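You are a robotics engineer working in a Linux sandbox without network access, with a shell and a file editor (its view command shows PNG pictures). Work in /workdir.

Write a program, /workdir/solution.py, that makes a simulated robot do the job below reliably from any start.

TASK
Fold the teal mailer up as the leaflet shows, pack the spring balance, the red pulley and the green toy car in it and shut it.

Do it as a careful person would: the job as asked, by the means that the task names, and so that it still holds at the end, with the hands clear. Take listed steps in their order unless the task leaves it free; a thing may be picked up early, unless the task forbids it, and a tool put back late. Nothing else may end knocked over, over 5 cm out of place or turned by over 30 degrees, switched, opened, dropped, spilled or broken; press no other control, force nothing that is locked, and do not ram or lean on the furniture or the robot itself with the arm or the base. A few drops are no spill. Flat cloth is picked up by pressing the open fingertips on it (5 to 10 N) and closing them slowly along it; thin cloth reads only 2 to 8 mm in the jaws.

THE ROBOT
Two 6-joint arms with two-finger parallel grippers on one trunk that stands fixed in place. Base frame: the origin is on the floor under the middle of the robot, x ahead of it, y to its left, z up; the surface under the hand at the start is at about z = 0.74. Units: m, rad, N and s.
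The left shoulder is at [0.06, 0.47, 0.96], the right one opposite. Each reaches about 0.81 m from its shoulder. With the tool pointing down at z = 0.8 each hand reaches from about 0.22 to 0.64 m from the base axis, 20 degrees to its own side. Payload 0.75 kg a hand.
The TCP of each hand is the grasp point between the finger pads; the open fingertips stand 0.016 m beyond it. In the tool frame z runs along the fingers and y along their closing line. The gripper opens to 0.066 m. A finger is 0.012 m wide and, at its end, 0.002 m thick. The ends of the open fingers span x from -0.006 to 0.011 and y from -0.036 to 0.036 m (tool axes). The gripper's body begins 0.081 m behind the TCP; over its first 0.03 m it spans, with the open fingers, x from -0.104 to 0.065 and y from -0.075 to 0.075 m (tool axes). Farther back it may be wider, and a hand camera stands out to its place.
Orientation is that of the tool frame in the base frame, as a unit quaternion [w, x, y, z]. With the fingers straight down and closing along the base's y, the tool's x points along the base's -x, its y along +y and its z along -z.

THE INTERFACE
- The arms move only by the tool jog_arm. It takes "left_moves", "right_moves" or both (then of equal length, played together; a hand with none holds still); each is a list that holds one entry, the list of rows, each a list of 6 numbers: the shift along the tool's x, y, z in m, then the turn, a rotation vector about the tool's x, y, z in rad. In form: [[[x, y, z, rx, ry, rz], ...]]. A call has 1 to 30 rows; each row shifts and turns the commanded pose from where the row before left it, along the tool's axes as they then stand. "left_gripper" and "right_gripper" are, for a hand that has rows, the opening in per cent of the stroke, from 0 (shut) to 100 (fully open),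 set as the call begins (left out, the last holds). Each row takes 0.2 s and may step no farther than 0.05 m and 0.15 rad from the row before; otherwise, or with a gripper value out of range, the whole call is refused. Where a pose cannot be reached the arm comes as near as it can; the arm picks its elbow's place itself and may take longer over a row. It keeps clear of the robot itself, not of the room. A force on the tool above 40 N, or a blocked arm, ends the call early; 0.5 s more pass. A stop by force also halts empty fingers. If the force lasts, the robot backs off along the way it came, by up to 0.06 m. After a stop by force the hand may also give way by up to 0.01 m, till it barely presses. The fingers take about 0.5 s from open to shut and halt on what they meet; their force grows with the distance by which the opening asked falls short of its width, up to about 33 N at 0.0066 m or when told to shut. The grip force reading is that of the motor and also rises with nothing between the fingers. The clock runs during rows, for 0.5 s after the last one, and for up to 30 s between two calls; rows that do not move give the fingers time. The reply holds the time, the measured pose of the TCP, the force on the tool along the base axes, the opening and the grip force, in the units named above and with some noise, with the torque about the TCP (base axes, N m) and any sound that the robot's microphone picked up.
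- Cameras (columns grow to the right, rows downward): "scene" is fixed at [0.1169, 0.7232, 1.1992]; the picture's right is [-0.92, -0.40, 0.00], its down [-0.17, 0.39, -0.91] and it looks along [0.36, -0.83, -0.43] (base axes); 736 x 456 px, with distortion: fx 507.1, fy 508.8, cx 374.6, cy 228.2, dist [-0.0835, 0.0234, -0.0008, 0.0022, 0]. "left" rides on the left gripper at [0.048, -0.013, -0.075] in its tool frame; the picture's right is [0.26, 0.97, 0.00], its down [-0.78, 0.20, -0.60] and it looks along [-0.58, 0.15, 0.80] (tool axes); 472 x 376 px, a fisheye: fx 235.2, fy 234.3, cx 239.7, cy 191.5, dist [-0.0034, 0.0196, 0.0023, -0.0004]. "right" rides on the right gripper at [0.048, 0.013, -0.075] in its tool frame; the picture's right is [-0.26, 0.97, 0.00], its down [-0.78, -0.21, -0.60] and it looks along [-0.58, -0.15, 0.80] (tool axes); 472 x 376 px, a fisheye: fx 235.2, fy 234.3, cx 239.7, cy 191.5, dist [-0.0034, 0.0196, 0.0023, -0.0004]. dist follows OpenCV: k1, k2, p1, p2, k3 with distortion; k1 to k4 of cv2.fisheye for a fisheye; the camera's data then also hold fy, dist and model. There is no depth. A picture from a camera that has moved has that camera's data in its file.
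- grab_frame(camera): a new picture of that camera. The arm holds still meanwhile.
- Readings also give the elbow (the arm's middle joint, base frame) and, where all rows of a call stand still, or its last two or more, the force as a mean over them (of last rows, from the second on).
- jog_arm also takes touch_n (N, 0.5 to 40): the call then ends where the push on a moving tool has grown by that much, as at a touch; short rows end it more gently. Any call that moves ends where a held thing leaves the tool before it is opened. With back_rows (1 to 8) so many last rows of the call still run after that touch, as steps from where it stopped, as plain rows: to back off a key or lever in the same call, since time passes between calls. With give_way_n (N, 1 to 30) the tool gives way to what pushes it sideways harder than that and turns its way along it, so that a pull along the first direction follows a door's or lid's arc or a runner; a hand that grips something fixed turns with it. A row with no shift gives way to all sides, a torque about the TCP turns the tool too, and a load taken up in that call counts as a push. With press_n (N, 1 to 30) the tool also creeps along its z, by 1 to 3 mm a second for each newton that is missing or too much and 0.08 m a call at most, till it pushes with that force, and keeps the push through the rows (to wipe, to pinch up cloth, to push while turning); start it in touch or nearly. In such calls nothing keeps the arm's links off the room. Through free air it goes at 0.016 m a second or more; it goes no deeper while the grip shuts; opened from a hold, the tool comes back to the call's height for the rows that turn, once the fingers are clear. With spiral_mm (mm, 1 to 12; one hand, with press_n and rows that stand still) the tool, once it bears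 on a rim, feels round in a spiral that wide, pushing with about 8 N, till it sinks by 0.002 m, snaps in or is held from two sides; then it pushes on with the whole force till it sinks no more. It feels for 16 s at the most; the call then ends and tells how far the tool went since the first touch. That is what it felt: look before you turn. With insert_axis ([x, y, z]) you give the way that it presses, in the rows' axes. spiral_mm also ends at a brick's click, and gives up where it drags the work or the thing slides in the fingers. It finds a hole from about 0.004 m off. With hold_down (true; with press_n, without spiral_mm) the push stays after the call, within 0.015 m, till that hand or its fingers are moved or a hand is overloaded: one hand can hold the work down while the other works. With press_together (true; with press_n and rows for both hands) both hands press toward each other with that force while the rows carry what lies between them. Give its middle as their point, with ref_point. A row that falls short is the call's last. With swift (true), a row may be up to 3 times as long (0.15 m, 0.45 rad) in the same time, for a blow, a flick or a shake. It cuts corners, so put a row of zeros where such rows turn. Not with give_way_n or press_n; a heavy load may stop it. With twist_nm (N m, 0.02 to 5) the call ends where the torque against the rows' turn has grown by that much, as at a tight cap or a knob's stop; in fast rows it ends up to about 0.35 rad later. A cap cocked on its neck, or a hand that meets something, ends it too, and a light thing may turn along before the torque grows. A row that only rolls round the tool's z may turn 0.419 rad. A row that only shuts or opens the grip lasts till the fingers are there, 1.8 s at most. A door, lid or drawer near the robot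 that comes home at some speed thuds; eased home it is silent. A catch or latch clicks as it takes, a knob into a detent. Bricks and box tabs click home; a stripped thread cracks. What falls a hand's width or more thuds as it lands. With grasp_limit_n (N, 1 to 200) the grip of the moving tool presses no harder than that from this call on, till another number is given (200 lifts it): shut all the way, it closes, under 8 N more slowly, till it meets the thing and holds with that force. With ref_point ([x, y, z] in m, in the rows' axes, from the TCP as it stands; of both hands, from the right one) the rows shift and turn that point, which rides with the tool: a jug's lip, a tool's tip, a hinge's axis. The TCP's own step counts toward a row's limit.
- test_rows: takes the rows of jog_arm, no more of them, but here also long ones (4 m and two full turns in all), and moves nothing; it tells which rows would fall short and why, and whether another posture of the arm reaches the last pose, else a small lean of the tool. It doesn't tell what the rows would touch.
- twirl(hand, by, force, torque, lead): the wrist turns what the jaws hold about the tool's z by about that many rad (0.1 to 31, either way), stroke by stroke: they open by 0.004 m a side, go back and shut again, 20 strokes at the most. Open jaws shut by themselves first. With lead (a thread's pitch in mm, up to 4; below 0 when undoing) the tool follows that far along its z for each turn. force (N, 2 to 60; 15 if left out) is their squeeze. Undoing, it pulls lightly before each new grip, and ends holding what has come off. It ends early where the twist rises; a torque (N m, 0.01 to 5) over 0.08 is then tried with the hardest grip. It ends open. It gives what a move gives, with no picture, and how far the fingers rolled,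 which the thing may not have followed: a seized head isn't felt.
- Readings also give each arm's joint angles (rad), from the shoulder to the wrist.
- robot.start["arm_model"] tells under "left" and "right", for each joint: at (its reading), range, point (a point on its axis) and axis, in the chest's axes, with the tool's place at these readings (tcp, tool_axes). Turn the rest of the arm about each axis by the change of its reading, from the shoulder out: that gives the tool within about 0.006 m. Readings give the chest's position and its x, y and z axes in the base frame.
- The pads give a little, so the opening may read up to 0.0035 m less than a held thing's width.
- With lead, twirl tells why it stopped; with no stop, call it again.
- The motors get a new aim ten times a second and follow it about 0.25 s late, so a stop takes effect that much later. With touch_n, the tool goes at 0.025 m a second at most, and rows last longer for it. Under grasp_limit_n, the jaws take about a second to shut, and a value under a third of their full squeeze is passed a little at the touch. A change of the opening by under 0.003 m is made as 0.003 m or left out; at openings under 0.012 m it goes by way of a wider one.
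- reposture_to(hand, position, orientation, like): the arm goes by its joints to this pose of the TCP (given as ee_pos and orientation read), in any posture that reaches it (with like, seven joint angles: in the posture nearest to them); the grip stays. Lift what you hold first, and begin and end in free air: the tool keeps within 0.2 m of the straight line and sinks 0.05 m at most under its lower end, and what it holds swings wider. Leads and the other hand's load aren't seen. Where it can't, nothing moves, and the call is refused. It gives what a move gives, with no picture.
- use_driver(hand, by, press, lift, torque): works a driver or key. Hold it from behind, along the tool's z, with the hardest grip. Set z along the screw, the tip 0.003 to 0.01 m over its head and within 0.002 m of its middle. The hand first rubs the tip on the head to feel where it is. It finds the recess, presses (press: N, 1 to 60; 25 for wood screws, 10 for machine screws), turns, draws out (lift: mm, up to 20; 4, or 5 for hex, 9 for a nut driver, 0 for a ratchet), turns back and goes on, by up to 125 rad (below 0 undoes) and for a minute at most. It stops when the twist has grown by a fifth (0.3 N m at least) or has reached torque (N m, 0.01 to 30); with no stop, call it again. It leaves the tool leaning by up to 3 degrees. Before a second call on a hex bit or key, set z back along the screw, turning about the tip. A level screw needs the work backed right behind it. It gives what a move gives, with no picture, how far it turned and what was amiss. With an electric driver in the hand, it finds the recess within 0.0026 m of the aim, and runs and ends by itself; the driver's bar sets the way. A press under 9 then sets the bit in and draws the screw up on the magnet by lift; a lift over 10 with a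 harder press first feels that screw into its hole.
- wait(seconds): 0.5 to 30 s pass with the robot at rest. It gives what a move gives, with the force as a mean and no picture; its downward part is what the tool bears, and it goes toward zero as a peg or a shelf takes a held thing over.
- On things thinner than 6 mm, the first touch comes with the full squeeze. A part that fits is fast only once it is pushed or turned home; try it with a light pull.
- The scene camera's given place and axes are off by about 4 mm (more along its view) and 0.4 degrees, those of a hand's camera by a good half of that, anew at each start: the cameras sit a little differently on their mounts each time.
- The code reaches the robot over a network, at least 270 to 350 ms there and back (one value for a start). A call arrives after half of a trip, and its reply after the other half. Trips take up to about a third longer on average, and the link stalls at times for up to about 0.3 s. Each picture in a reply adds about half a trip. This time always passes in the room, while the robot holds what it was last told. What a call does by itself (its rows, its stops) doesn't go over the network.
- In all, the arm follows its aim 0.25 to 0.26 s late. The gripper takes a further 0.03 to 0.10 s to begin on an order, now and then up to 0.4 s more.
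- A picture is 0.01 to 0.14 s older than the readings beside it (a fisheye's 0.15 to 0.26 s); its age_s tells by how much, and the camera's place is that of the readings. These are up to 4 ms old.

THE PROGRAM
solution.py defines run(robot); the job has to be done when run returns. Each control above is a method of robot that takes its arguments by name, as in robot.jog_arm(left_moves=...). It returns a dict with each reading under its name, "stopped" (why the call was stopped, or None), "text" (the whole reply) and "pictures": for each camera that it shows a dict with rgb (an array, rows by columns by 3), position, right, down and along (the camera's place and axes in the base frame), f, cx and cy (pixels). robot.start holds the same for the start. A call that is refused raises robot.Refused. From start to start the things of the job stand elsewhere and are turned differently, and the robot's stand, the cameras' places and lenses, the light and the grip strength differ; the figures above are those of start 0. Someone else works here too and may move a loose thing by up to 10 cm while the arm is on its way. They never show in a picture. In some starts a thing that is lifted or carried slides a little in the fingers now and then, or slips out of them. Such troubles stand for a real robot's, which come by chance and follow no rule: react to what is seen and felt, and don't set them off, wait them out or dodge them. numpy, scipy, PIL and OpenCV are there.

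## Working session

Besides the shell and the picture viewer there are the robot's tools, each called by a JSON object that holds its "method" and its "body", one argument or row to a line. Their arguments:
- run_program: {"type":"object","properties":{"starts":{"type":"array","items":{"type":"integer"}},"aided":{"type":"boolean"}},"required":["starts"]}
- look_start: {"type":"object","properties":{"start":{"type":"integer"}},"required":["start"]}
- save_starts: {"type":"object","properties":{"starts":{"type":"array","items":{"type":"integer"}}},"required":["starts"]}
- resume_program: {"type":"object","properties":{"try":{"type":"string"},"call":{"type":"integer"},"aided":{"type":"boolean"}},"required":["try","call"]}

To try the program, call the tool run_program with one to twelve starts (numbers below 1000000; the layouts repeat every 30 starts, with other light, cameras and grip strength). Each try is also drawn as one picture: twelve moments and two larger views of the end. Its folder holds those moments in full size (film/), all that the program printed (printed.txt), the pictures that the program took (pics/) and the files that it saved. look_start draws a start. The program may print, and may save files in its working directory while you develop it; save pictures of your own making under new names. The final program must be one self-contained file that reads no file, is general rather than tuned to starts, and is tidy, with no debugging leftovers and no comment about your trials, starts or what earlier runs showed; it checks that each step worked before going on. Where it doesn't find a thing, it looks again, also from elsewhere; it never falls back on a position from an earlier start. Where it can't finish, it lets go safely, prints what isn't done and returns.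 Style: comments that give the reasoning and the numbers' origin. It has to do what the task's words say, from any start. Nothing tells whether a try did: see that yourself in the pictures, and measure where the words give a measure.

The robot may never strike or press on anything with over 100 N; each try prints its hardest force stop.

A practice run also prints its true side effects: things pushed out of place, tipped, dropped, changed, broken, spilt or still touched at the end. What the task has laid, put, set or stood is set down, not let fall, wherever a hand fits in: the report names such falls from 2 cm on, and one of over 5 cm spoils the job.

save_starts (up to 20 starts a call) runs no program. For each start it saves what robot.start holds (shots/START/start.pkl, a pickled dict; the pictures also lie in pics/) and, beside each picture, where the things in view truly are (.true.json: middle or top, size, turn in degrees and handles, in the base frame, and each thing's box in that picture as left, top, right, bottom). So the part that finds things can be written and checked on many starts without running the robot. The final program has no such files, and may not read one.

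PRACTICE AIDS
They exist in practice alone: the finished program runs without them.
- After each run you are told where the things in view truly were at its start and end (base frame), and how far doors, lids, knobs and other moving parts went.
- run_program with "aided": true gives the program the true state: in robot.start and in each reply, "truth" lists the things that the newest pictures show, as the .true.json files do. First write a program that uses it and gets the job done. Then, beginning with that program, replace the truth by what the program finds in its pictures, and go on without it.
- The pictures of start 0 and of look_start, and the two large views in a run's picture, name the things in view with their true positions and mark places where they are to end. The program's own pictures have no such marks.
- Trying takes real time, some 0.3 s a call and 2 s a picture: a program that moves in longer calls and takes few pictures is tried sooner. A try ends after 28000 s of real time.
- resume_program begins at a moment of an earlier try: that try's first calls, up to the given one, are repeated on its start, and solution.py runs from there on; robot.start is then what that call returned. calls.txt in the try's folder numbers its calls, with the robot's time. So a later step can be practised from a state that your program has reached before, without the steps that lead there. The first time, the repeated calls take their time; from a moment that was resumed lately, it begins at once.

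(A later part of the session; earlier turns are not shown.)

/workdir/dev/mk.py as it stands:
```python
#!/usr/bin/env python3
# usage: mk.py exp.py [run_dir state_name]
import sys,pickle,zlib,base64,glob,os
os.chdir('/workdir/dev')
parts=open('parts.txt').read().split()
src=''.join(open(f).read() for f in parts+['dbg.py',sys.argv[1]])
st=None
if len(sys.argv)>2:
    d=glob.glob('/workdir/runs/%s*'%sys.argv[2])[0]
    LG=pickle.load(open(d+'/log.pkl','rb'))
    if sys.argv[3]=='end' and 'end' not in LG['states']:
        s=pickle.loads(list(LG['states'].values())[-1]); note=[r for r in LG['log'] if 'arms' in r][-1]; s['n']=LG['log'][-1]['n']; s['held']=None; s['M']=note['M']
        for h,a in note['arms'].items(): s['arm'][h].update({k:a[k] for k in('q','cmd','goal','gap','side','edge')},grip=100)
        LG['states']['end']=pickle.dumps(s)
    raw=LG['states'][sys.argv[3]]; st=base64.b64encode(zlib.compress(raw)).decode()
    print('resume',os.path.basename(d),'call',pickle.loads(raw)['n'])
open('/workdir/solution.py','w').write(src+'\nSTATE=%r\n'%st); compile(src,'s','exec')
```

```bash
cd /workdir; ls; ls final dev; wc -l final/*.py; cat final/mk.py
```

```text
dev
final
pics
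runs
shots
solution.py
start0
dev:
a.py
acc.pkl
b.py
band.py
c.py
cal.pkl
chk.py
core.py
dbg.py
dry.py
e1.py
e2.py
e3.py
ed.py
env.py
ex.py
ex_old.py
ex_v1.py
ex_v2.py
fake.py
find.py
geo.py
job.py
job_v1.py
job_v2.py
jq.py
lib0.py
m0.png
m1.png
m2.png
mk.py
mk.sh
model.py
mont.py
o.sh
o2.sh
p.sh
parts.txt
plan.py
t1.py
track.py
tt.py
z.png

final:
mk.py
p1.py
p2.py
p3.py
p4.py
    13 final/mk.py
   551 final/p1.py
   517 final/p2.py
   822 final/p3.py
   644 final/p4.py
  2547 total
#!/usr/bin/env python3
# mk.py            -> pure final solution.py
# mk.py e.py [run state] -> dev build with logging (final/dbg.py) and main() from e.py
import sys,pickle,zlib,base64,glob,os
os.chdir('/workdir/final')
src=''.join(open('p%d.py'%i).read() for i in(1,2,3,4))
if len(sys.argv)>1:
    st=None
    if len(sys.argv)>2:
        d=glob.glob('/workdir/runs/%s'%sys.argv[2])[0]; raw=pickle.load(open(d+'/log.pkl','rb'))['states'][sys.argv[3]]
        st=base64.b64encode(zlib.compress(raw)).decode(); print('resume',os.path.basename(d),'call',pickle.loads(raw)['n'])
    src+=open('dbg.py').read()+open(sys.argv[1]).read()+'\nSTATE=%r\n'%st
compile(src,'s','exec'); open('/workdir/solution.py','w').write(src)
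```

```bash
cd /workdir; cat final/p1.py
```

```text
"""Folds the teal mailer, packs the toy car, the pulley and the spring balance, and shuts the lid.

The order is the leaflet's: front and back wall up, ears in, right wall rolled, left wall rolled,
tuck and wings in. The goods go in before the lid is shut.

* The arms' readings are some millimetres and degrees off. So both hands first look at the flat
  blank, whose outline is known, and joint offsets and camera mounts are fitted to those views.
* Then one hand holds the card down while the other bends one crease at a time. A crease keeps
  only about 0.55 of its bend, or 0.64 when held for 30 s, less 5 degrees. That sets how far past
  its goal each one is bent.
* After each step a model of the folded card is fitted to new pictures. The step counts when its
  crease is seen at the right angle (a side wall must also be heard to click), else it is repeated.

Poses are 4 x 4 matrices in metres. Places on the mailer are given in millimetres and degrees, in
its own frame: origin under the middle of its floor, u toward the lid, v to the left, z up.
"""
import itertools
import math
from dataclasses import dataclass

import cv2
import numpy as np
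from scipy.optimize import least_squares
from scipy.spatial import cKDTree
from scipy.spatial.transform import Rotation


class Setback(Exception):
    """A motion went wrong. The hands draw back, look, and try again."""


class Stuck(Exception):
    """Trying again has not helped."""


# ==================================================================================================
# Geometry
# ==================================================================================================

def vec(*numbers):
    return np.array(numbers, float)


def unit(v):
    v = np.asarray(v, float)
    return v / (np.linalg.norm(v, axis=-1, keepdims=True) + 1e-12)


def dots(a, b):
    return (a * b).sum(1)


def cos_sin(degrees):
    return vec(np.cos(np.radians(degrees)), np.sin(np.radians(degrees)))


def steps(start, end, step):
    """Even steps of at most `step`, without the start."""
    return np.linspace(start, end, int(abs(start - end) / step) + 2)[1:]


def rotation(v):
    """Matrix of a rotation vector (Rodrigues), written out because the planner needs many."""
    x, y, z = v
    t = math.sqrt(x * x + y * y + z * z)
    if t < 1e-12:
        return np.eye(3)
    x, y, z = x / t, y / t, z / t
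    s, c = math.sin(t), math.cos(t)
    k = 1 - c
    return np.array([[c + x * x * k, x * y * k - z * s, x * z * k + y * s],
                     [x * y * k + z * s, c + y * y * k, y * z * k - x * s],
                     [x * z * k - y * s, y * z * k + x * s, c + z * z * k]])


def rotation_vector(R):
    return Rotation.from_matrix(R).as_rotvec()


def Rx(degrees):
    return rotation((np.radians(degrees), 0, 0))


def Ry(degrees):
    return rotation((0, np.radians(degrees), 0))


def Rz(degrees):
    return rotation((0, 0, np.radians(degrees)))


def pose(R=np.eye(3), p=(0, 0, 0)):
    T = np.eye(4)
    T[:3, :3], T[:3, 3] = R, p
    return T


def inv(T):
    return pose(T[:3, :3].T, -T[:3, :3].T @ T[:3, 3])


def apply(T, points):
    return np.asarray(points) @ T[:3, :3].T + T[:3, 3]


def from_six(x):
    """Pose of a rotation vector followed by a shift."""
    return pose(rotation(x[:3]), x[3:6])


def to_six(T):
    return np.r_[rotation_vector(T[:3, :3]), T[:3, 3]]


def planar(x, y, yaw):
    return pose(rotation((0, 0, yaw)), (x, y, 0))


def to_planar(T):
    return vec(T[0, 3], T[1, 3], np.arctan2(T[1, 0], T[0, 0]))


def between(a, b, t):
    turn = rotation_vector(a[:3, :3].T @ b[:3, :3])
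    return pose(a[:3, :3] @ rotation(turn * t), a[:3, 3] * (1 - t) + b[:3, 3] * t)


def apart(a, b):
    """Distance (m) and angle (rad) between two poses."""
    turn = rotation_vector(a[:3, :3].T @ b[:3, :3])
    return np.linalg.norm(a[:3, 3] - b[:3, 3]), np.linalg.norm(turn)


def moved(T, u=0, v=0, z=0):
    """The pose shifted by millimetres along the axes that it is given in."""
    return pose(p=vec(u, v, z) / 1e3) @ T


def backed(T, mm):
    """The tool's pose drawn back along the fingers."""
    return T @ pose(p=(0, 0, -mm / 1e3))


def tool_axes(along, x_hint):
    z = unit(along)
    x = unit(np.asarray(x_hint, float) - z * np.dot(x_hint, z))
    return np.array([x, np.cross(z, x), z]).T


def aim(azimuth, rise, x_hint=(0, 0, -1)):
    """Axes of a tool whose wrist lies toward `azimuth` from its tips, `rise` above the level."""
    return tool_axes(-(Rz(azimuth) @ Ry(-rise))[:, 0], x_hint)


def inside(polygon, points):
    a = np.asarray(polygon, float)
    b = np.roll(a, -1, 0)
    x, y = points[:, 0, None], points[:, 1, None]
    crossing = (b[:, 0] - a[:, 0]) * (y - a[:, 1]) / (b[:, 1] - a[:, 1] + 1e-12) + a[:, 0]
    return (((a[:, 1] > y) != (b[:, 1] > y)) & (x < crossing)).sum(1) % 2 == 1


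# ==================================================================================================
# The arms
# ==================================================================================================

SIDES = ('left', 'right')
OTHER = {'left': 'right', 'right': 'left'}
LEFTWARD = {'left': 1., 'right': -1.}
TABLE = .74
ON_TABLE = pose(p=(0, 0, TABLE))
OPEN = 66                           # the jaws' stroke, mm
TIP = .016                          # the fingertips stand this far beyond the TCP
MIDDLE = vec(.0025, 0, TIP)         # between the fingertips, which span x from -0.006 to 0.011
DOWN = np.diag([-1., 1, -1])

# Links and joint ranges of the robot's arm model. The upper arm is 0.3 m with a 0.06 m crank.
UPPER_ARM, CRANK, FOREARM, WRIST_TO_TCP = np.hypot(.3, .06), np.arctan2(.06, .3), .3, .1998
JOINT_LOW = vec(-3.054, -1.815, .035, -3.054, -1.833, -3.054)
JOINT_HIGH = vec(3.054, 1.222, 3.107, 3.054, 2.199, 3.054)
FLANGE = np.array([[0., 0, 1], [0, 1, 0], [-1, 0, 0]])
STIFFNESS = vec(60, 290, 250, 30, 90, 20)       # N m/rad: joint deflection against tool force


def shoulder(side):
    return vec(.06, .47 * LEFTWARD[side], .96)


def links(side, q):
    """Tool pose, elbow and wrist at the joint angles q. The two arms mirror each other."""
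    s = -LEFTWARD[side]
    R = rotation((0, 0, s * q[0]))
    elbow = shoulder(side) + R @ rotation((0, q[1] + CRANK, 0)) @ vec(0, 0, UPPER_ARM)
    R = R @ rotation((0, q[1] + q[2] - np.pi / 2, 0))
    wrist = elbow + R[:, 0] * FOREARM
    R = R @ rotation((s * q[3], 0, 0)) @ rotation((0, q[4], 0)) @ rotation((s * q[5], 0, 0))
    R = R @ FLANGE
    return pose(R, wrist + R[:, 2] * WRIST_TO_TCP), elbow, wrist


def forward(side, q):
    return links(side, q)[0]


def joints(side, T, flipped=False):
    """Joint angles of a tool pose with the elbow up, or None beyond the arm's length."""
    s = -LEFTWARD[side]
    wrist = T[:3, 3] - T[:3, 2] * WRIST_TO_TCP - shoulder(side)
    d = np.linalg.norm(wrist)
    spread = (UPPER_ARM ** 2 + d * d - FOREARM ** 2) / (2 * UPPER_ARM * d)
    if abs(spread) > 1:
        return None
    q0 = np.arctan2(wrist[1], wrist[0])
    q1 = np.pi / 2 - np.arcsin(wrist[2] / d) - np.arccos(spread) - CRANK
    inner = np.arccos((UPPER_ARM ** 2 + FOREARM ** 2 - d * d) / (2 * UPPER_ARM * FOREARM))
    q2 = np.pi - inner + CRANK
    R = (rotation((0, 0, q0)) @ rotation((0, q1 + q2 - np.pi / 2, 0))).T @ T[:3, :3] @ FLANGE.T
    f = -1 if flipped else 1
    q3, q5 = np.arctan2(f * R[1, 0], -f * R[2, 0]), np.arctan2(f * R[0, 1], f * R[0, 2])
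    return vec(s * q0, q1, q2, s * q3, f * np.arccos(np.clip(R[0, 0], -1, 1)), s * q5)


def jacobian(side, q, point):
    """How a point of the tool moves with each joint, one row a joint."""
    p = apply(forward(side, q), point)
    return np.array([apply(forward(side, q + d), point) - p for d in np.eye(6) * 1e-5]) / 1e-5


def sag_and_band(side, q):
    """How far each joint sags from its command, and the half width of its friction band (rad).

    Both grow at shoulder and elbow with the lever of the weight that they bear. The factors are
    fitted to the difference between commanded and read angles in free air.
    """
    T, elbow, wrist = links(side, q)
    base, gripper = shoulder(side), wrist + T[:3, 2] * .1
    outward = vec(np.cos(q[0]), -LEFTWARD[side] * np.sin(q[0]), 0)
    upper = (.6 * (elbow - base) + (wrist - base) + 1.5 * (gripper - base)) @ outward
    fore = ((wrist - elbow) + 1.5 * (gripper - elbow)) @ outward
    return (vec(0, .0154 * upper, .013 * fore, 0, 0, 0),
            vec(.0017, .0117 * upper, .014 * fore, .003, .004, .003))


class Arm:
    """Readings and calibration of one arm, and the commands that bring it where it should be."""

    def __init__(self, side, start):
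        self.side = side
        self.offsets = np.zeros(6)      # true joint angles less the read ones
        self.mount = np.eye(4)          # correction of the hand camera's given pose
        self.heading = np.zeros(6)      # the way each joint last turned: friction holds it back
        self.trim = np.zeros((3, 6))    # learnt rest of the friction, indexed by the heading
        self.push = np.zeros(3)         # force that the command leans on the work with, base axes
        self.point = vec(0, 0, TIP)     # the point of the tool that works
        self.opening = OPEN             # as last asked, mm
        self.table = 1.                 # height at which a fingertip last felt the table, mm
        self.update(start)
        self.halted()

    def update(self, reply):
        side = self.side
        w, *xyz = reply[side + '_orientation']
        self.read = pose(Rotation.from_quat([*xyz, w]).as_matrix(), reply[side + '_ee_pos'])
        # Seven angles are read; the third belongs to no joint. The pose is read more finely.
        self.posture = list(reply[side + '_joint angles'])
        self.q = joints(side, self.read, self.posture[5] < 0)
        if self.q is None:
            self.q = np.delete(self.posture, 2)
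        self.gap = reply[side + '_finger_gap'] * 1e3
        self.force = vec(*reply[side + '_force'])

    def true(self):
        return forward(self.side, self.q + self.offsets)

    def halted(self):
        """After a stop the robot holds the place it is at, so its command is known only roughly."""
        self.command = forward(self.side, self.q - sag_and_band(self.side, self.q)[0])
        self.command_known = False
        self.goal = self.true()
        self.heading = np.zeros(6)

    def plan(self, goals, push=None):
        """Commands for these true poses, while the push changes evenly to a new one."""
        before = self.push
        self.push = before if push is None else vec(*push)
        last, heading, commands = self.q, self.heading, []
        for i, goal in enumerate(goals, 1):
            q = joints(self.side, goal)
            if q is None:
                raise Setback('out of reach')
            q = q - self.offsets
            turning = abs(q - last) > .001
            heading = np.where(turning, np.sign(q - last), heading)
            last = np.where(turning, q, last)
            give = jacobian(self.side, q, self.point) / STIFFNESS[:, None]
            more = give @ (self.push - before)
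            # A joint that stands still meets its friction on the side where its load grows.
            heading = np.where(~turning & (abs(more) > .002), np.sign(more), heading)
            sag, band = sag_and_band(self.side, q)
            friction = heading * band - self.trim[heading.astype(int), range(6)]
            lean = give @ before + more * i / len(goals)
            commands.append(forward(self.side, q + lean - sag + friction))
        self.heading = heading
        return commands

    def learn(self, q_before):
        """Trims the friction model by half of the error left after a move through free air."""
        if not self.command_known:
            return
        sag, band = sag_and_band(self.side, self.q)
        error = self.q - joints(self.side, self.command) - sag + self.heading * band
        if abs(error[0]) > .012 or np.linalg.norm(self.force) > 11:     # something is in the way
            return
        for j, way in enumerate(self.heading.astype(int)):
            rest = error[j] - self.trim[way, j]
            # A joint that has not moved shows only that its friction is at least so large.
            if way and ((self.q[j] - q_before[j]) * way > .001 or rest * way < 0):
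                self.trim[way, j] += .5 * np.clip(rest, -.006, .006)
        self.trim[0] = (self.trim[1] + self.trim[-1]) / 2


class Rig:
    """The robot, and all that is known of the things on the table."""

    def __init__(self, robot):
        self.robot = robot
        self.arms = {side: Arm(side, robot.start) for side in SIDES}
        self.scene_mount = np.eye(4)    # correction of the scene camera's given pose
        self.sightings = []             # views of the flat blank
        self.places = []                # where the flat blank has lain, in turn
        # Its pose now. Until it has been seen, this is only a frame for the hands to move in.
        self.mailer = ON_TABLE @ planar(BENCH_X, 0, 0)
        self.bench = None               # the pose at which it is worked on
        self.angles = dict.fromkeys(PANELS, 0.)
        # Creases whose angle is beyond doubt: not yet touched, or locked by the tabs.
        self.known = {f'{side} {strip}': 0. for side in SIDES for strip in STRIPS}
        self.locked = []                # the sides whose wall has clicked home
        self.board = None               # pose of the top of the board that the goods lie on
        self.hold = None                # which hand holds the mailer down, and how
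        self.load = None                # what the right hand carries
        self.clicks = 0

    def call(self, name, **arguments):
        try:
            reply = getattr(self.robot, name)(**arguments)
        except self.robot.Refused as refusal:
            raise Setback(f'refused: {refusal}') from refusal
        lines = reply['text'].split('\n')
        self.clicks += sum(line.count('click') for line in lines if line.startswith('heard'))
        if name != 'grab_frame':
            for arm in self.arms.values():
                arm.update(reply)
        return reply

    def send(self, commands, **options):
        """Plays commanded poses. False if the robot broke off because its jaws came empty."""
        paths = {side: [self.arms[side].command] for side in commands}
        for targets in zip(*commands.values()):
            legs = [(path, path[-1], T) for path, T in zip(paths.values(), targets)]
            # A row may be 0.05 m and 0.15 rad long, and a call may have 30 rows.
            count = int(max(max(vec(*apart(a, b)) / (.045, .14)) for _, a, b in legs)) + 1
            for path, a, b in legs:
                path += [between(a, b, (k + 1) / count) for k in range(count)]
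        for first in range(0, min(map(len, paths.values())) - 1, 30):
            parts = {side: path[first:first + 31] for side, path in paths.items()}
            moves = {side + '_moves': [[np.roll(to_six(inv(a) @ b), 3).tolist()
                                        for a, b in zip(part, part[1:])]]
                     for side, part in parts.items()}
            reply = self.call('jog_arm', **moves, **options)
            for side, part in parts.items():
                self.arms[side].command = part[-1]
            stop = reply['stopped']
            if stop or 'approached as far' in reply['text']:
                for side in SIDES if stop else parts:       # a stop resets both arms' commands
                    self.arms[side].halted()
                if stop and 'left the tool' in stop:
                    return False
                raise Setback(stop or 'out of reach')
        return True

    def move(self, goals, push=None, step=.03, turn=.12, rows=1, still=0, free=False, **options):
        """Moves the hands together through their lists of true poses, in the base frame.

        Each leg takes at least `rows` rows, none longer than `step` (m) and `turn` (rad), and
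        `still` rows at rest follow. `free` says that nothing is touched on the way.
        """
        paths = {side: [self.arms[side].goal] for side in goals}
        for targets in zip(*goals.values()):
            legs = [(path, path[-1], T) for path, T in zip(paths.values(), targets)]
            longest = max(max(vec(*apart(a, b)) / (step, turn)) for _, a, b in legs)
            count = max(rows, int(longest - 1e-6) + 1)
            for path, a, b in legs:
                path += [between(a, b, (k + 1) / count) for k in range(count)]
        commands, q_before = {}, {}
        for side, path in paths.items():
            arm = self.arms[side]
            planned = arm.plan(path[1:], push and push[side])
            commands[side], q_before[side] = planned + planned[-1:] * still, arm.q
            arm.goal = path[-1]
        finished = self.send(commands, **options)
        if finished and free:
            for side in goals:
                self.arms[side].learn(q_before[side])
        return finished

    def settle(self, *sides):
        """Takes out the last millimetres of error before a hand touches anything."""
        arms = [self.arms[side] for side in sides]
        for _ in range(2):
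            late = {arm.side: [arm.goal] for arm in arms if apart(arm.true(), arm.goal)[0] > .001}
            if late:
                self.move(late, free=True)
        if any(apart(arm.true(), arm.goal)[0] > .009 for arm in arms):
            raise Setback('something is in the way')

    def anchor(self, side, command):
        """Rows are relative to the command, so an absolute move makes that known exactly."""
        arm = self.arms[side]
        x, y, z, w = Rotation.from_matrix(command[:3, :3]).as_quat().tolist()
        self.call('reposture_to', hand=side, position=command[:3, 3].tolist(),
                  orientation=[w, x, y, z], like=arm.posture)
        arm.command, arm.command_known = command, True

    def look(self, camera):
        return Picture(self, self.call('grab_frame', camera=camera), camera)

    def camera_pose(self, picture):
        """Where the camera truly was, by the present calibration."""
        if picture.camera == 'scene':
            return picture.given @ self.scene_mount
        arm = self.arms[picture.camera]
        return forward(arm.side, picture.q + arm.offsets) @ picture.given @ arm.mount


# ==================================================================================================
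# The mailer
# ==================================================================================================

CARD = 3.                               # thickness, mm
STRIPS = ('outer', 'top', 'inner')      # a side wall rolls over: up, across and down again


@dataclass
class Panel:
    """A flat part of the blank, in mm. A positive angle at its crease lifts it off the table."""
    parent: str
    pivot: tuple
    axis: tuple
    outline: np.ndarray


def cut_pattern():
    """The blank as it lies flat, measured in pictures of it. Parents come before children."""
    notch = [(-113, 0) + 10 * cos_sin(a) for a in range(-90, 91, 45)]
    tuck = np.array([(217.7, 72.5), (254, 72), (263, 69), (269.5, 62.5), (272, 53)])
    ear = np.array([(58, 85), (58, 130), (61, 134), (94.5, 134), (108.5, 110), (110.5, 85)])
    middle = {
        'floor': ('', 0, [(-54, -88.2), (54, -88.2), (54, 88.2), (-54, 88.2)]),
        'front': ('floor', -54, [(-54, -85), (-113, -85), *notch, (-113, 85), (-54, 85)]),
        'back': ('floor', 54, [(54, -85), (113, -85), (113, 85), (54, 85)]),
        'lid': ('back', 113, [(113, -76.7), (217.7, -76.7), (217.7, 76.7), (113, 76.7)]),
        'tuck': ('lid', 217.7, [*tuck * (1, -1), *tuck[::-1]])}
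    paired = {
        'front ear': ('front', 85, ear * (-1, 1)),
        'back ear': ('back', 85, ear),
        'outer': ('floor', 88.2, [(-55, 88.2), (-55, 147.3), (55, 147.3), (55, 88.2)]),
        'top': ('outer', 147.3, [(-51.5, 147.3), (-51.5, 154.1), (51.5, 154.1), (51.5, 147.3)]),
        'inner': ('top', 154.1, [(-51.5, 154.1), (-48.5, 212), (48.5, 212), (51.5, 154.1)]),
        'wing': ('lid', 76.7, [(115, 76.7), (118, 90), (128, 104), (160, 127), (194, 127),
                               (211, 76.7)])}
    panels = {name: Panel(parent, (u, 0), (0, -np.sign(u)), np.array(outline, float))
              for name, (parent, u, outline) in middle.items()}
    for side, s in LEFTWARD.items():
        for name, (parent, v, outline) in paired.items():
            parent = f'{side} {parent}' if parent in paired else parent
            panels[f'{side} {name}'] = Panel(parent, (0, v * s), (s, 0), np.array(outline) * (1, s))
    return panels


PANELS = cut_pattern()
NAMES = list(PANELS)
WALL = {1: 'back', -1: 'front'}         # by the sign of u


def frames(angles):
    """For each panel, the pose that carries it from the flat blank to its folded place."""
    F = {'floor': np.eye(4)}
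    for name in NAMES[1:]:
        panel = PANELS[name]
        R = rotation(np.radians(angles.get(name, 0.)) * vec(*panel.axis, 0))
        pivot = vec(*panel.pivot, CARD / 2) / 1e3
        F[name] = F[panel.parent] @ pose(R, pivot - R @ pivot)
    return F


def on_card(F, u, v, z=CARD / 2):
    """Where a point of the flat blank is, in mm, once its panel has the pose F."""
    return apply(F, vec(u, v, z) / 1e3) * 1e3


def lineage(name):
    """The creases that move this panel."""
    return [] if name == 'floor' else lineage(PANELS[name].parent) + [name]


MOVED_BY = np.array([[crease in lineage(name) for crease in NAMES] for name in NAMES])


class Border:
    """Points 3 mm apart round every panel, halfway through the card."""

    def __init__(self):
        rows = []
        for i, panel in enumerate(PANELS.values()):
            others = [p.outline for p in PANELS.values() if p is not panel]
            for a, b in zip(panel.outline, np.roll(panel.outline, -1, 0)):
                count = max(1, int(np.linalg.norm(b - a) / 3))
                points = a + (b - a) * ((np.arange(count) + .5) / count)[:, None]
                out = unit((b[1] - a[1], a[0] - b[0]))
                if inside(panel.outline, ((a + b) / 2 + out * .2)[None])[0]:
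                    out = -out
                # Where no other panel adjoins, the card is cut and shows its brown core.
                cut = ~np.any([inside(other, points + out * .3) for other in others], 0)
                rows += [(i, *p / 1e3, CARD / 2e3, *out, 0, c) for p, c in zip(points, cut)]
        rows = np.array(rows)
        self.panel, self.cut = rows[:, 0].astype(int), rows[:, 7] > 0
        self.points, self.outward = rows[:, 1:4], rows[:, 4:7]

    def folded(self, F):
        """The points, their outward directions and their panels' normals."""
        T = np.array([F[name] for name in NAMES])[self.panel]
        R = T[:, :3, :3]
        return (np.einsum('nij,nj->ni', R, self.points) + T[:, :3, 3],
                np.einsum('nij,nj->ni', R, self.outward), R[:, :, 2])


BORDER = Border()


def first_hit(F, origin, rays):
    """Distance to the first panel on each ray, and that panel's number (-1 for none)."""
    nearest, which = np.full(len(rays), np.inf), np.full(len(rays), -1)
    for i, (name, panel) in enumerate(PANELS.items()):
        to_flat = inv(F[name])
        o, d = apply(to_flat, origin), rays @ to_flat[:3, :3].T
        t = (CARD / 2e3 - o[2]) / (d[:, 2] + 1e-12)
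        hit = (t > 0) & (t < nearest) & inside(panel.outline, (o + d * t[:, None])[:, :2] * 1e3)
        nearest[hit], which[hit] = t[hit], i
    return nearest, which
```

```bash
cd /workdir; cat final/p2.py
```

```text
# ==================================================================================================
# Pictures
# ==================================================================================================

TEAL = .38      # tealness halfway between the card's and that of grey things under a colour cast


def blurred(image):
    return cv2.GaussianBlur(image.astype(np.float32), (0, 0), .6)


def sample(image, pixels):
    x, y = pixels[..., 0].astype(np.float32), pixels[..., 1].astype(np.float32)
    return cv2.remap(image, x, y, cv2.INTER_LINEAR, borderMode=cv2.BORDER_CONSTANT,
                     borderValue=float('nan'))


def peak(scores, offsets, shyness):
    """Place and height of each row's best score, finer than its half-pixel steps.

    Places far from the middle count for less by the share `shyness`.
    """
    best = np.argmax(scores * (1 - shyness * (offsets / offsets[-1]) ** 2), 1)
    best, row = np.clip(best, 1, len(offsets) - 2), np.arange(len(scores))
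    a, b, c = scores[row, best - 1], scores[row, best], scores[row, best + 1]
    return offsets[best] + .25 * np.clip((a - c) / (a - 2 * b + c - 1e-9), -1, 1), b


class Picture:
    """A picture with its lens (OpenCV's models). `given` is in the tool frame for a hand camera."""

    def __init__(self, rig, reply, camera):
        data = reply['pictures'][camera]
        self.camera, self.rgb = camera, data['rgb']
        self.fisheye, self.dist = data['model'] == 'fisheye', np.asarray(data['dist'], float)
        self.focal, self.centre = vec(data['f'], data['fy']), vec(data['cx'], data['cy'])
        u, _, v = np.linalg.svd(np.array([data['right'], data['down'], data['along']], float).T)
        self.given, self.q = pose(u @ v, data['position']), None
        if camera in rig.arms:
            self.given, self.q = inv(rig.arms[camera].read) @ self.given, rig.arms[camera].q
        # Tealness is taken relative to brightness, so that it stays the same in shadow.
        f = blurred(self.rgb)
        self.teal = ((f[..., 1] + f[..., 2]) / 2 - f[..., 0]) / (f.mean(2) + 15)

    def fisheye_factor(self, angle):
        return np.polyval([*self.dist[3::-1], 1], angle * angle)

    def distortion(self, a, b):
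        k1, k2, p1, p2, k3 = self.dist
        r2 = np.minimum(a * a + b * b, 2.)
        return (1 + r2 * (k1 + r2 * (k2 + r2 * k3)), 2 * p1 * a * b + p2 * (r2 + 2 * a * a),
                p1 * (r2 + 2 * b * b) + 2 * p2 * a * b)

    def project(self, C, points):
        """Pixels of points for a camera at pose C."""
        x, y, z = apply(inv(C), points).T
        if self.fisheye:
            r = np.hypot(x, y) + 1e-12
            angle = np.arctan2(r, z)
            flat = np.c_[x, y] * (angle * self.fisheye_factor(angle) / r)[:, None]
        else:
            a, b = x / np.maximum(z, 1e-3), y / np.maximum(z, 1e-3)
            radial, dx, dy = self.distortion(a, b)
            flat = np.c_[a * radial + dx, b * radial + dy]
        return flat * self.focal + self.centre

    def rays(self, C, pixels):
        x, y = ((pixels - self.centre) / self.focal).T
        if self.fisheye:
            angle = r = np.hypot(x, y) + 1e-12
            for _ in range(8):
                angle = r / self.fisheye_factor(angle)
            return np.c_[np.sin(angle) * x / r, np.sin(angle) * y / r, np.cos(angle)] @ C[:3, :3].T
        a, b = x, y
        for _ in range(8):
            radial, dx, dy = self.distortion(a, b)
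            a, b = (x - dx) / radial, (y - dy) / radial
        return unit(np.c_[a, b, np.ones_like(a)]) @ C[:3, :3].T

    def shows(self, C, points):
        pixels, size = self.project(C, points), vec(*self.teal.shape[::-1])
        return ((pixels > 3) & (pixels < size - 4)).all(1) & (apply(inv(C), points)[:, 2] > .02)

    def normals(self, C, points, along, outward):
        """Directions in the picture that are square to an edge and lead off the card."""
        pixels = self.project(C, points)
        tangent = self.project(C, points + along * 1e-3) - pixels
        normal = unit(tangent[:, ::-1] * (1, -1))
        off_card = self.project(C, points + outward * 1e-3) - pixels
        return normal * np.sign(dots(off_card, normal))[:, None]

    def from_above(self, C, image, z, corner, shape, cell):
        """An image of this camera laid on the plane z; rows run along x and columns along y."""
        x, y = corner[0] + cell * np.arange(shape[0]), corner[1] + cell * np.arange(shape[1])
        points = np.stack(np.meshgrid(x, y, [z], indexing='ij'), -1).reshape(-1, 3)
        pixels = self.project(C, points)
        pixels[apply(inv(C), points)[:, 2] < .01] = -9
        return sample(image, pixels.reshape(*shape, 2))


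# ==================================================================================================
# Calibration on the flat blank
# ==================================================================================================

@dataclass
class Sighting:
    """A camera's pose over the flat blank, measured from the blank's outline alone."""
    picture: Picture
    pose: np.ndarray
    weight: np.ndarray      # turns an error of that pose into standard deviations
    place: int = 0          # index into Rig.places


def match_blank(picture, C):
    """Rough pose of the flat blank anywhere on the table, by matching its shape, or None."""
    corner, cell = vec(-.1, -.6), .005
    teal = picture.from_above(C, picture.teal, TABLE, corner, (220, 280), cell)
    votes = np.where(np.isnan(teal), 0, np.where(teal > TEAL, 1, -.3)).astype(np.float32)
    best, found = .15, None         # the least share of the blank that must show
    for yaw in range(-180, 180, 5):
        shape = np.zeros((125, 125), np.uint8)
        for panel in PANELS.values():
            cells = panel.outline @ Rz(yaw)[:2, :2].T / 1e3 / cell + 62
            cv2.fillPoly(shape, [np.round(cells[:, ::-1] * 16).astype(np.int32)], 1, shift=4)
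        kernel = (2. * shape - cv2.dilate(shape, np.ones((7, 7)))) / shape.sum()
        score = cv2.filter2D(votes, -1, kernel.astype(np.float32), borderType=cv2.BORDER_CONSTANT)
        if score.max() > best:
            best, at = score.max(), np.unravel_index(score.argmax(), score.shape)
            found = pose(Rz(yaw), (*corner + cell * vec(*at), TABLE))
    return found


def blank_edges(picture, C, reach):
    """Points on the flat blank's outline, their pixels and normals, how far along these the teal
    is seen to end (within `reach` pixels), and where that edge is clear."""
    points, outward = BORDER.points[BORDER.cut] * (1, 1, 2), BORDER.outward[BORDER.cut]
    pixels = picture.project(C, points)
    normals = picture.normals(C, points, np.cross(outward, (0, 0, 1)), outward)
    _, beyond = first_hit(frames({}), C[:3, 3], picture.rays(C, pixels + normals * 5))
    keep = picture.shows(C, points) & (beyond < 0)
    points, pixels, normals = points[keep], pixels[keep], normals[keep]
    if len(points) < 20:
        return None
    offsets = np.arange(-reach - 3, reach + 3.01, .5)
    teal = sample(picture.teal, pixels[:, None] + normals[:, None] * offsets[None, :, None])
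    found, strength = peak(np.nan_to_num(teal[:, :-6] - teal[:, 6:]), offsets[3:-3], .3)
    # An edge with something darker outside it belongs to the robot, which hides the card there.
    across = pixels[:, None] + normals[:, None] * (found[:, None] + (-3, 3))[..., None]
    within, without = sample(picture.rgb.astype(np.float32).mean(2), across).T
    return points, pixels, normals, found, (strength > .12) & (without > .9 * within)


def sight_blank(picture, C, reaches):
    """Fits the camera's pose C over the blank to its outline. None if too little of it fits."""
    def slopes(points, pixels, normals, x):
        return dots(picture.project(C @ from_six(x), points) - pixels, normals)

    for reach in (*reaches, None):
        edges = blank_edges(picture, C, reach or 3)
        if edges is None or edges[-1].sum() < 20:
            return None
        points, pixels, normals, found = (part[edges[-1]] for part in edges[:-1])
        if reach:
            fit = least_squares(lambda x: slopes(points, pixels, normals, x) - found, np.zeros(6),
                                loss='cauchy', f_scale=reach / 5, x_scale=[1, 1, 1, .2, .2, .2])
            C = C @ from_six(fit.x)
    # Offsets spread evenly within a pixel, as by chance, would have a median of 0.5.
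    near = abs(found) < 1
    if near.sum() < max(70, .3 * len(edges[0])) or np.median(abs(found[near])) > .48:
        return None
    J = np.array([slopes(points, pixels, normals, d)[near] for d in np.eye(6) * 1e-5]).T / 1e-5
    # Neighbouring points err alike, so each is trusted to 2 pixels only.
    spread = np.linalg.inv(J.T @ J / 2 ** 2 + np.eye(6)) + np.diag([.003] * 3 + [.0005] * 3) ** 2
    return Sighting(picture, C, np.linalg.cholesky(np.linalg.inv(spread)).T)


# Likely size of each arm's joint offsets and camera mount, then of the scene camera's error, from
# the robot's description: fingertips 2 to 6 degrees off, cameras 2 to 4 mm and 0.2 to 0.4 degrees.
UNCERTAINTY = np.r_[np.tile([.02, .02, .025, .04, .04, .03, .004, .004, .004, .002, .002, .002], 2),
                    .005, .005, .005, .004, .004, .008]
MISFIT = 3.     # standard deviations beyond which a sighting cannot be brought in line


def calibrate(rig):
    """Fits arms, cameras and the blank's places to all sightings; returns each one's misfit."""
    def residuals(x):
        places = [ON_TABLE @ planar(*p) for p in x[30:].reshape(-1, 3)]
        out = [x[:30] / UNCERTAINTY]
        for sighting in rig.sightings:
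            picture = sighting.picture
            if picture.camera == 'scene':
                C = picture.given @ from_six(x[24:30])
            else:
                y = x[:12] if picture.camera == 'left' else x[12:24]
                C = forward(picture.camera, picture.q + y[:6]) @ picture.given @ from_six(y[6:])
            out.append(sighting.weight @ to_six(inv(places[sighting.place] @ sighting.pose) @ C))
        return np.concatenate(out)

    x = np.concatenate([np.r_[arm.offsets, to_six(arm.mount)] for arm in rig.arms.values()]
                       + [to_six(rig.scene_mount)] + [to_planar(place) for place in rig.places])
    fit = least_squares(residuals, x, loss='soft_l1', f_scale=2., x_scale=.01, max_nfev=25)
    for arm, y in zip(rig.arms.values(), (fit.x[:12], fit.x[12:24])):
        arm.offsets, arm.mount = y[:6], from_six(y[6:])
        arm.goal = arm.true()
    rig.scene_mount = from_six(fit.x[24:30])
    rig.places = [ON_TABLE @ planar(*p) for p in fit.x[30:].reshape(-1, 3)]
    rig.mailer = rig.places[-1]
    return np.sqrt((fit.fun[30:].reshape(-1, 6) ** 2).mean(1))


def add_sighting(rig, picture):
    """Adds a picture of the flat blank to the calibration; False if the blank is not seen in it."""
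    C, sighting = rig.camera_pose(picture), None
    if rig.places:
        sighting = sight_blank(picture, inv(rig.mailer) @ C, (12, 8, 5, 3, 3))
    if sighting is None:
        rough = match_blank(picture, C)
        if rough is not None:
            sighting = sight_blank(picture, inv(rough) @ C, (20, 12, 6, 3, 3))
    if sighting is None:
        return False
    seen = ON_TABLE @ planar(*to_planar(C @ inv(sighting.pose)))
    rig.places = rig.places or [seen]
    expected, sighting.place = rig.places[-1], len(rig.places) - 1
    rig.sightings.append(sighting)
    misfit = calibrate(rig)
    distance, angle = apart(seen, expected)
    if misfit.max() > MISFIT and (distance > .012 or angle > .07):      # it has been moved
        rig.places.append(seen)
        sighting.place += 1
        misfit = calibrate(rig)
    while misfit.max() > MISFIT and len(rig.sightings) > 1:
        del rig.sightings[misfit.argmax()]
        misfit = calibrate(rig)
    return True


# ==================================================================================================
# Following the mailer as it is folded
# ==================================================================================================

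class View:
    """A picture from a calibrated camera, to hold the model of the folded card against."""

    def __init__(self, picture, C):
        self.picture, self.pose = picture, C
        teal, bright = picture.teal, blurred(picture.rgb).mean(2)
        # The robot is black. What lies behind it speaks neither for nor against the model.
        dark = (bright < .42 * np.percentile(bright[teal < .2], 70)) & (abs(teal) < .25)
        self.dark = dark.astype(np.float32)
        self.votes = np.where(teal > TEAL, 1, np.where(dark, 0, -1))[::2, ::2]

    def cover(self, M, points):
        """Square millimetres of teal, less those of other things, under the card's silhouette."""
        C = inv(M) @ self.pose
        pixels = np.round(self.picture.project(C, points) * 8).astype(np.int32)
        mask = np.zeros(self.votes.shape, np.uint8)
        for i in range(len(NAMES)):
            cv2.fillPoly(mask, [pixels[BORDER.panel[::3] == i]], 1, shift=4)
        cell = 2e3 * max(np.linalg.norm(C[:3, 3]), .2) / self.picture.focal[0]
        return self.votes[mask > 0].sum() * cell ** 2

    def edges(self, C, F, reach):
        """Looks for the model's edges within `reach` pixels of where they should be.

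        Teal either ends against the background (a step) or is crossed by the brown core of a cut
        edge (a band). Returns panel, point, normal, offset, strength and whether the robot hides it.
        """
        picture, eye = self.picture, C[:3, 3]
        points, outward, up = BORDER.folded(F)
        ray = unit(points - eye)
        up = up * -np.sign(dots(up, ray))[:, None]
        along = np.cross(outward, up)
        sideways = unit(np.cross(along, ray))
        sideways *= np.sign(dots(sideways, outward))[:, None]
        # Teal ends at the near face of a cut edge, and at the rounded outside of a crease.
        rim = points + np.where(BORDER.cut[:, None], up, sideways) * CARD / 2e3
        pixels, normals = picture.project(C, rim), picture.normals(C, rim, along, sideways)
        width = dots(picture.project(C, points - up * CARD / 2e3) - pixels, normals) * BORDER.cut
        _, owner = first_hit(F, eye, picture.rays(C, pixels - normals * 2.5))
        past = pixels + normals * (np.maximum(width, 0) + 3)[:, None]
        depth, beyond = first_hit(F, eye, picture.rays(C, past))
        band = (beyond >= 0) & (width > 1.1) & (depth > np.linalg.norm(points - eye, axis=1) - .004)
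        keep = picture.shows(C, points) & (owner == BORDER.panel) & (band | (beyond < 0))
        if not keep.any():
            return None
        points = np.where(band[:, None], points, rim)[keep]
        normals, width = normals[keep], (band * width)[keep, None]
        pixels = pixels[keep] + normals * width / 2
        offsets, half = np.arange(-reach, reach + .1, .5), width / 2 + 1.5

        def profile(image, shift):
            return sample(image, pixels[:, None] + normals[:, None] * (offsets + shift)[..., None])

        inner, middle, outer = (profile(picture.teal, k * half) for k in (-1, 0, 1))
        hidden = profile(self.dark, half + 1) > .5
        scores = np.where(width > 0, np.minimum(inner, outer) - middle,
                          np.where(outer < TEAL, 1, .3) * (inner - outer))
        found, strength = peak(np.nan_to_num(scores) * ~hidden, offsets, .4)
        return BORDER.panel[keep], points, normals, found, strength, hidden[:, len(offsets) // 2]


def support(views, M, angles):
    """For each point of the model's edges in sight: how clearly an edge is seen there, 0 to 1."""
    F, parts = frames(angles), [np.zeros(1)]
    for view in views:
        edges = view.edges(inv(M) @ view.pose, F, 2)
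        if edges:
            *_, strength, hidden = edges
            parts.append(np.clip(strength[~hidden] / .2, 0, 1))
    return np.concatenate(parts)


def cover(views, M, angles):
    points = BORDER.folded(frames(angles))[0][::3]
    return sum(view.cover(M, points) for view in views)


def merit(views, M, angles):
    """An edge point stands for a strip of card 3 mm long and 10 mm wide."""
    return cover(views, M, angles) / 30 + (support(views, M, angles) - .4).sum()


def slide(views, M, angles, step):
    """Shifts and turns the mailer, in ever finer steps, till its silhouette covers the most teal."""
    best = cover(views, M, angles)
    while step > .002:
        trials = [M @ planar(*d) for d in np.r_[np.eye(3), -np.eye(3)] * (step, step, step / .12)]
        scores = [cover(views, trial, angles) for trial in trials]
        if max(scores) > best:
            best, M = max(scores), trials[np.argmax(scores)]
        else:
            step /= 2
    return M


def search_widely(views, M, angles):
    """Finds the mailer again after it has been moved by up to some 12 cm."""
    shifts = np.arange(-.12, .121, .04)
    trials = [M @ planar(*d) for d in itertools.product(shifts, shifts, (-.4, 0, .4))]
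    return slide(views, max(trials, key=lambda trial: cover(views, trial, angles)), angles, .024)


def edge_equations(view, C, F, reach):
    """The edges' offsets, and their slopes by the mailer's place, its creases and the camera."""
    edges = view.edges(C, F, reach)
    if edges is None:
        return np.zeros(0), np.zeros((0, 3 + len(NAMES))), np.zeros((0, 6))
    panel, points, normals, found = (part[edges[4] > .08] for part in edges[:4])
    pixels = view.picture.project(C, points)
    shift = np.stack([dots(view.picture.project(C, points + d) - pixels, normals) / 1e-4
                      for d in np.eye(3) * 1e-4], 1)

    def turn(axis, pivot):
        return dots(shift, np.cross(axis, points - pivot))

    creases = [MOVED_BY[panel, i] * turn(F[name][:3, :3] @ vec(*crease.axis, 0),
                                         on_card(F[name], *crease.pivot) / 1e3)
               for i, (name, crease) in enumerate(PANELS.items())]
    camera = np.column_stack([turn(axis, C[:3, 3]) for axis in C[:3, :3].T] + [shift @ C[:3, :3]])
    return found, np.column_stack([shift[:, :2], turn((0, 0, 1), 0), *creases]), -camera


def refine(views, M, angles, doubt, reaches):
    """Gauss-Newton fit of place and creases to the edges. `doubt` is each crease's, in degrees.

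    Each camera gets the play that the calibration leaves, about 0.1 degree and 0.6 mm.
    """
    n = 3 + len(NAMES)
    sigma = np.r_[.01, .01, .06, np.radians([doubt[name] for name in NAMES]),
                  np.tile([.002] * 3 + [.0006] * 3, len(views))]
    x = np.zeros(len(sigma))

    def state():
        return M @ planar(*x[:3]), {name: angles[name] + np.degrees(change)
                                    for name, change in zip(NAMES, x[3:])}

    for reach in reaches:
        place, creases = state()
        blocks, offsets = [], []
        for i, view in enumerate(views):
            own = slice(n + 6 * i, n + 6 * i + 6)
            C = inv(place) @ view.pose @ from_six(x[own])
            found, by_card, by_camera = edge_equations(view, C, frames(creases), reach)
            blocks.append(np.zeros((len(found), len(x))))
            blocks[-1][:, :n], blocks[-1][:, own] = by_card, by_camera
            offsets.append(found)
        J, r, change = np.vstack(blocks), np.concatenate(offsets), np.zeros(len(x))
        for scale in (1, .5, .3, .3):       # edges that disagree count for less and less
            weight = 1 / (1 + ((r - J @ change) / (scale * reach)) ** 2) ** 2 / 1.5 ** 2
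            change = np.linalg.solve((J.T * weight) @ J + np.diag(sigma ** -2),
                                     (J.T * weight) @ r - x / sigma ** 2)
        x += change
    return state()


def fit_mailer(views, M, before, expected, known):
    """The mailer's pose and crease angles. A step may have done all, part or none of its work."""
    def partly(angles, names, share):
        return {**angles, **{n: before[n] + share * (expected[n] - before[n]) for n in names}}

    def doubt(loose):
        return {name: .5 if name in known else 20 if name in loose else 3 for name in NAMES}

    angles = {**before, **expected}
    bent = [name for name in expected if abs(expected[name] - before[name]) > 12]
    guesses = [angles, partly(angles, bent, 0)] if bent else [angles]
    M, angles = max(((slide(views, M, guess, .008), guess) for guess in guesses),
                    key=lambda fit: cover(views, *fit))
    if bent:
        M, _ = refine(views, M, angles, doubt(bent), (7, 4))
        strips = [name for name in bent if name.endswith(STRIPS)]       # these bend together
        for names in filter(None, [[name] for name in bent if name not in strips] + [strips]):
            span = max(abs(expected[name] - before[name]) for name in names)
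            shares = np.arange(0, 1 + 25 / span, 7 / span)
            angles = max((partly(angles, names, share) for share in shares),
                         key=lambda trial: merit(views, M, trial))
    M, angles = refine(views, M, angles, doubt(expected), (7, 4, 3, 2, 2))
    return M, {**angles, **known}


# ==================================================================================================
# Seeing the board and the goods
# ==================================================================================================

BOARD_SIZE, BOARD_TOP = vec(220, 160), .022
BOARD_PLANE = pose(p=(.42, -.15, TABLE + BOARD_TOP))       # its origin is the middle of the search


@dataclass
class Good:
    """One of the things to pack. Lengths in mm, angles in degrees."""
    name: str
    body: tuple         # length, width and height of its coloured part
    length: float       # with hooks or wheel
    colour: object      # test on log(red / green) and log(green / blue)
    grip: float         # where it is gripped, back from the body's middle
    lean: float         # of the hand along it, which keeps the cameras off the box's side walls
    berth: tuple        # u and v of its place in the box, and the hand's tilt away from the lid


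# Car and pulley share the back row, the long balance lies in front of them. All lie along v, and
# the 10 mm behind the front wall stay free for the tuck. The pulley's wheel is wider than its
# block and turns, so the block is gripped at its other end.
CAR = Good('green toy car', (76, 30, 20), 76, lambda a, b: (a < -.22) & (b > .2),
           0, 4, (22, -27, 20))
PULLEY = Good('red pulley', (42, 20, 17), 58, lambda a, b: a - 2 * np.maximum(b, 0) > .33,
              17, 18, (26, 40, 20))
BALANCE = Good('spring balance', (93, 20, 17), 119, lambda a, b: (b > .55) & (a > 0) & (a < .42),
               0, 12, (-11, 0, 0))
GOODS = (CAR, PULLEY, BALANCE)


def wood(a, b):
    return (a > .1) & (a < .42) & (b > .17)


def colour_ratios(picture):
    """log(red / green) and log(green / blue), less the cast that the grey table shows."""
    f = blurred(picture.rgb) + 6
    a, b = np.log(f[..., 0] / f[..., 1]), np.log(f[..., 1] / f[..., 2])
    grey = (f.mean(2) > 70) & (f.max(2) < 250) & (np.hypot(a, b) < .22)
    if grey.sum() > 500:
        return a - np.median(a[grey]), b - np.median(b[grey])
    return a, b


def patches(picture, C, colour, plane, reach, cell, bridge):
    """Rectangles round the patches of one colour on a plane, within `reach` of its origin.

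    Gaps up to `bridge` (windows, print) are closed. Yields pose (x lengthwise) and size in mm.
    """
    count, mask = int(2 * reach / cell), colour(*colour_ratios(picture)).astype(np.float32)
    mask = picture.from_above(inv(plane) @ C, mask, 0, (-reach, -reach), (count, count), cell) > .5
    disc = cv2.getStructuringElement(cv2.MORPH_ELLIPSE, (int(bridge / cell) | 1,) * 2)
    mask = cv2.morphologyEx(mask.astype(np.uint8), cv2.MORPH_CLOSE, disc)
    for contour in cv2.findContours(mask, cv2.RETR_EXTERNAL, cv2.CHAIN_APPROX_SIMPLE)[0]:
        if len(contour) > 3:
            outline = ((cell * contour[:, 0, ::-1] - reach) * 1e3).astype(np.float32)
            corners = cv2.boxPoints(cv2.minAreaRect(outline)).astype(float)
            short, long = sorted(np.diff(corners[:3], axis=0), key=np.linalg.norm)
            yield (planar(*corners.mean(0) / 1e3, np.arctan2(long[1], long[0])),
                   np.linalg.norm([long, short], axis=1))


def find_board(picture, C):
    """Pose of the largest wooden patch and how far its size is off the board's (mm), or None."""
    found = patches(picture, C, wood, BOARD_PLANE, .35, .002, .004)
    place, size = max(found, key=lambda patch: patch[1].prod(), default=(None, np.zeros(2)))
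    if size.prod() > BOARD_SIZE.prod() / 3:
        return BOARD_PLANE @ place, abs(size - BOARD_SIZE).max()
    return None


def find_good(picture, C, good, plane, reach):
    """Pose of the good's foot on a plane, or None. The pulley's x points toward its wheel."""
    length, width, height = vec(*good.body) / 1e3
    halfway = plane @ pose(p=(0, 0, height / 2))
    found = [(np.linalg.norm(size - good.body[:2]), plane @ place)
             for place, size in patches(picture, C, good.colour, halfway, reach, .001, .022)
             if size[0] > good.body[0] / 2]
    misfit, place = min(found, key=lambda patch: patch[0], default=(np.inf, None))
    if misfit > 45:
        return None
    # Perspective shifts the patch; a block of the body's size, seen from here, shows by how much.
    eye = apply(inv(place), C[:3, 3])
    corners = vec(*itertools.product((-.5, .5), (-.5, .5), (0, 1))) * (length, width, height)
    shadow = eye + (corners - eye) * ((height / 2 - eye[2]) / (corners[:, 2] - eye[2]))[:, None]
    place = place @ planar(*-(shadow.min(0) + shadow.max(0))[:2] / 2, 0)
    if good is PULLEY:      # the grey axle shows in the red at the wheel's end
        red = picture.from_above(inv(place) @ C, colour_ratios(picture)[0], height,
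                                 (-.015, -.004), (31, 9), .001)
        if np.nanmean(red[:13]) < np.nanmean(red[-13:]):
            place = place @ pose(Rz(180))
    return place
```

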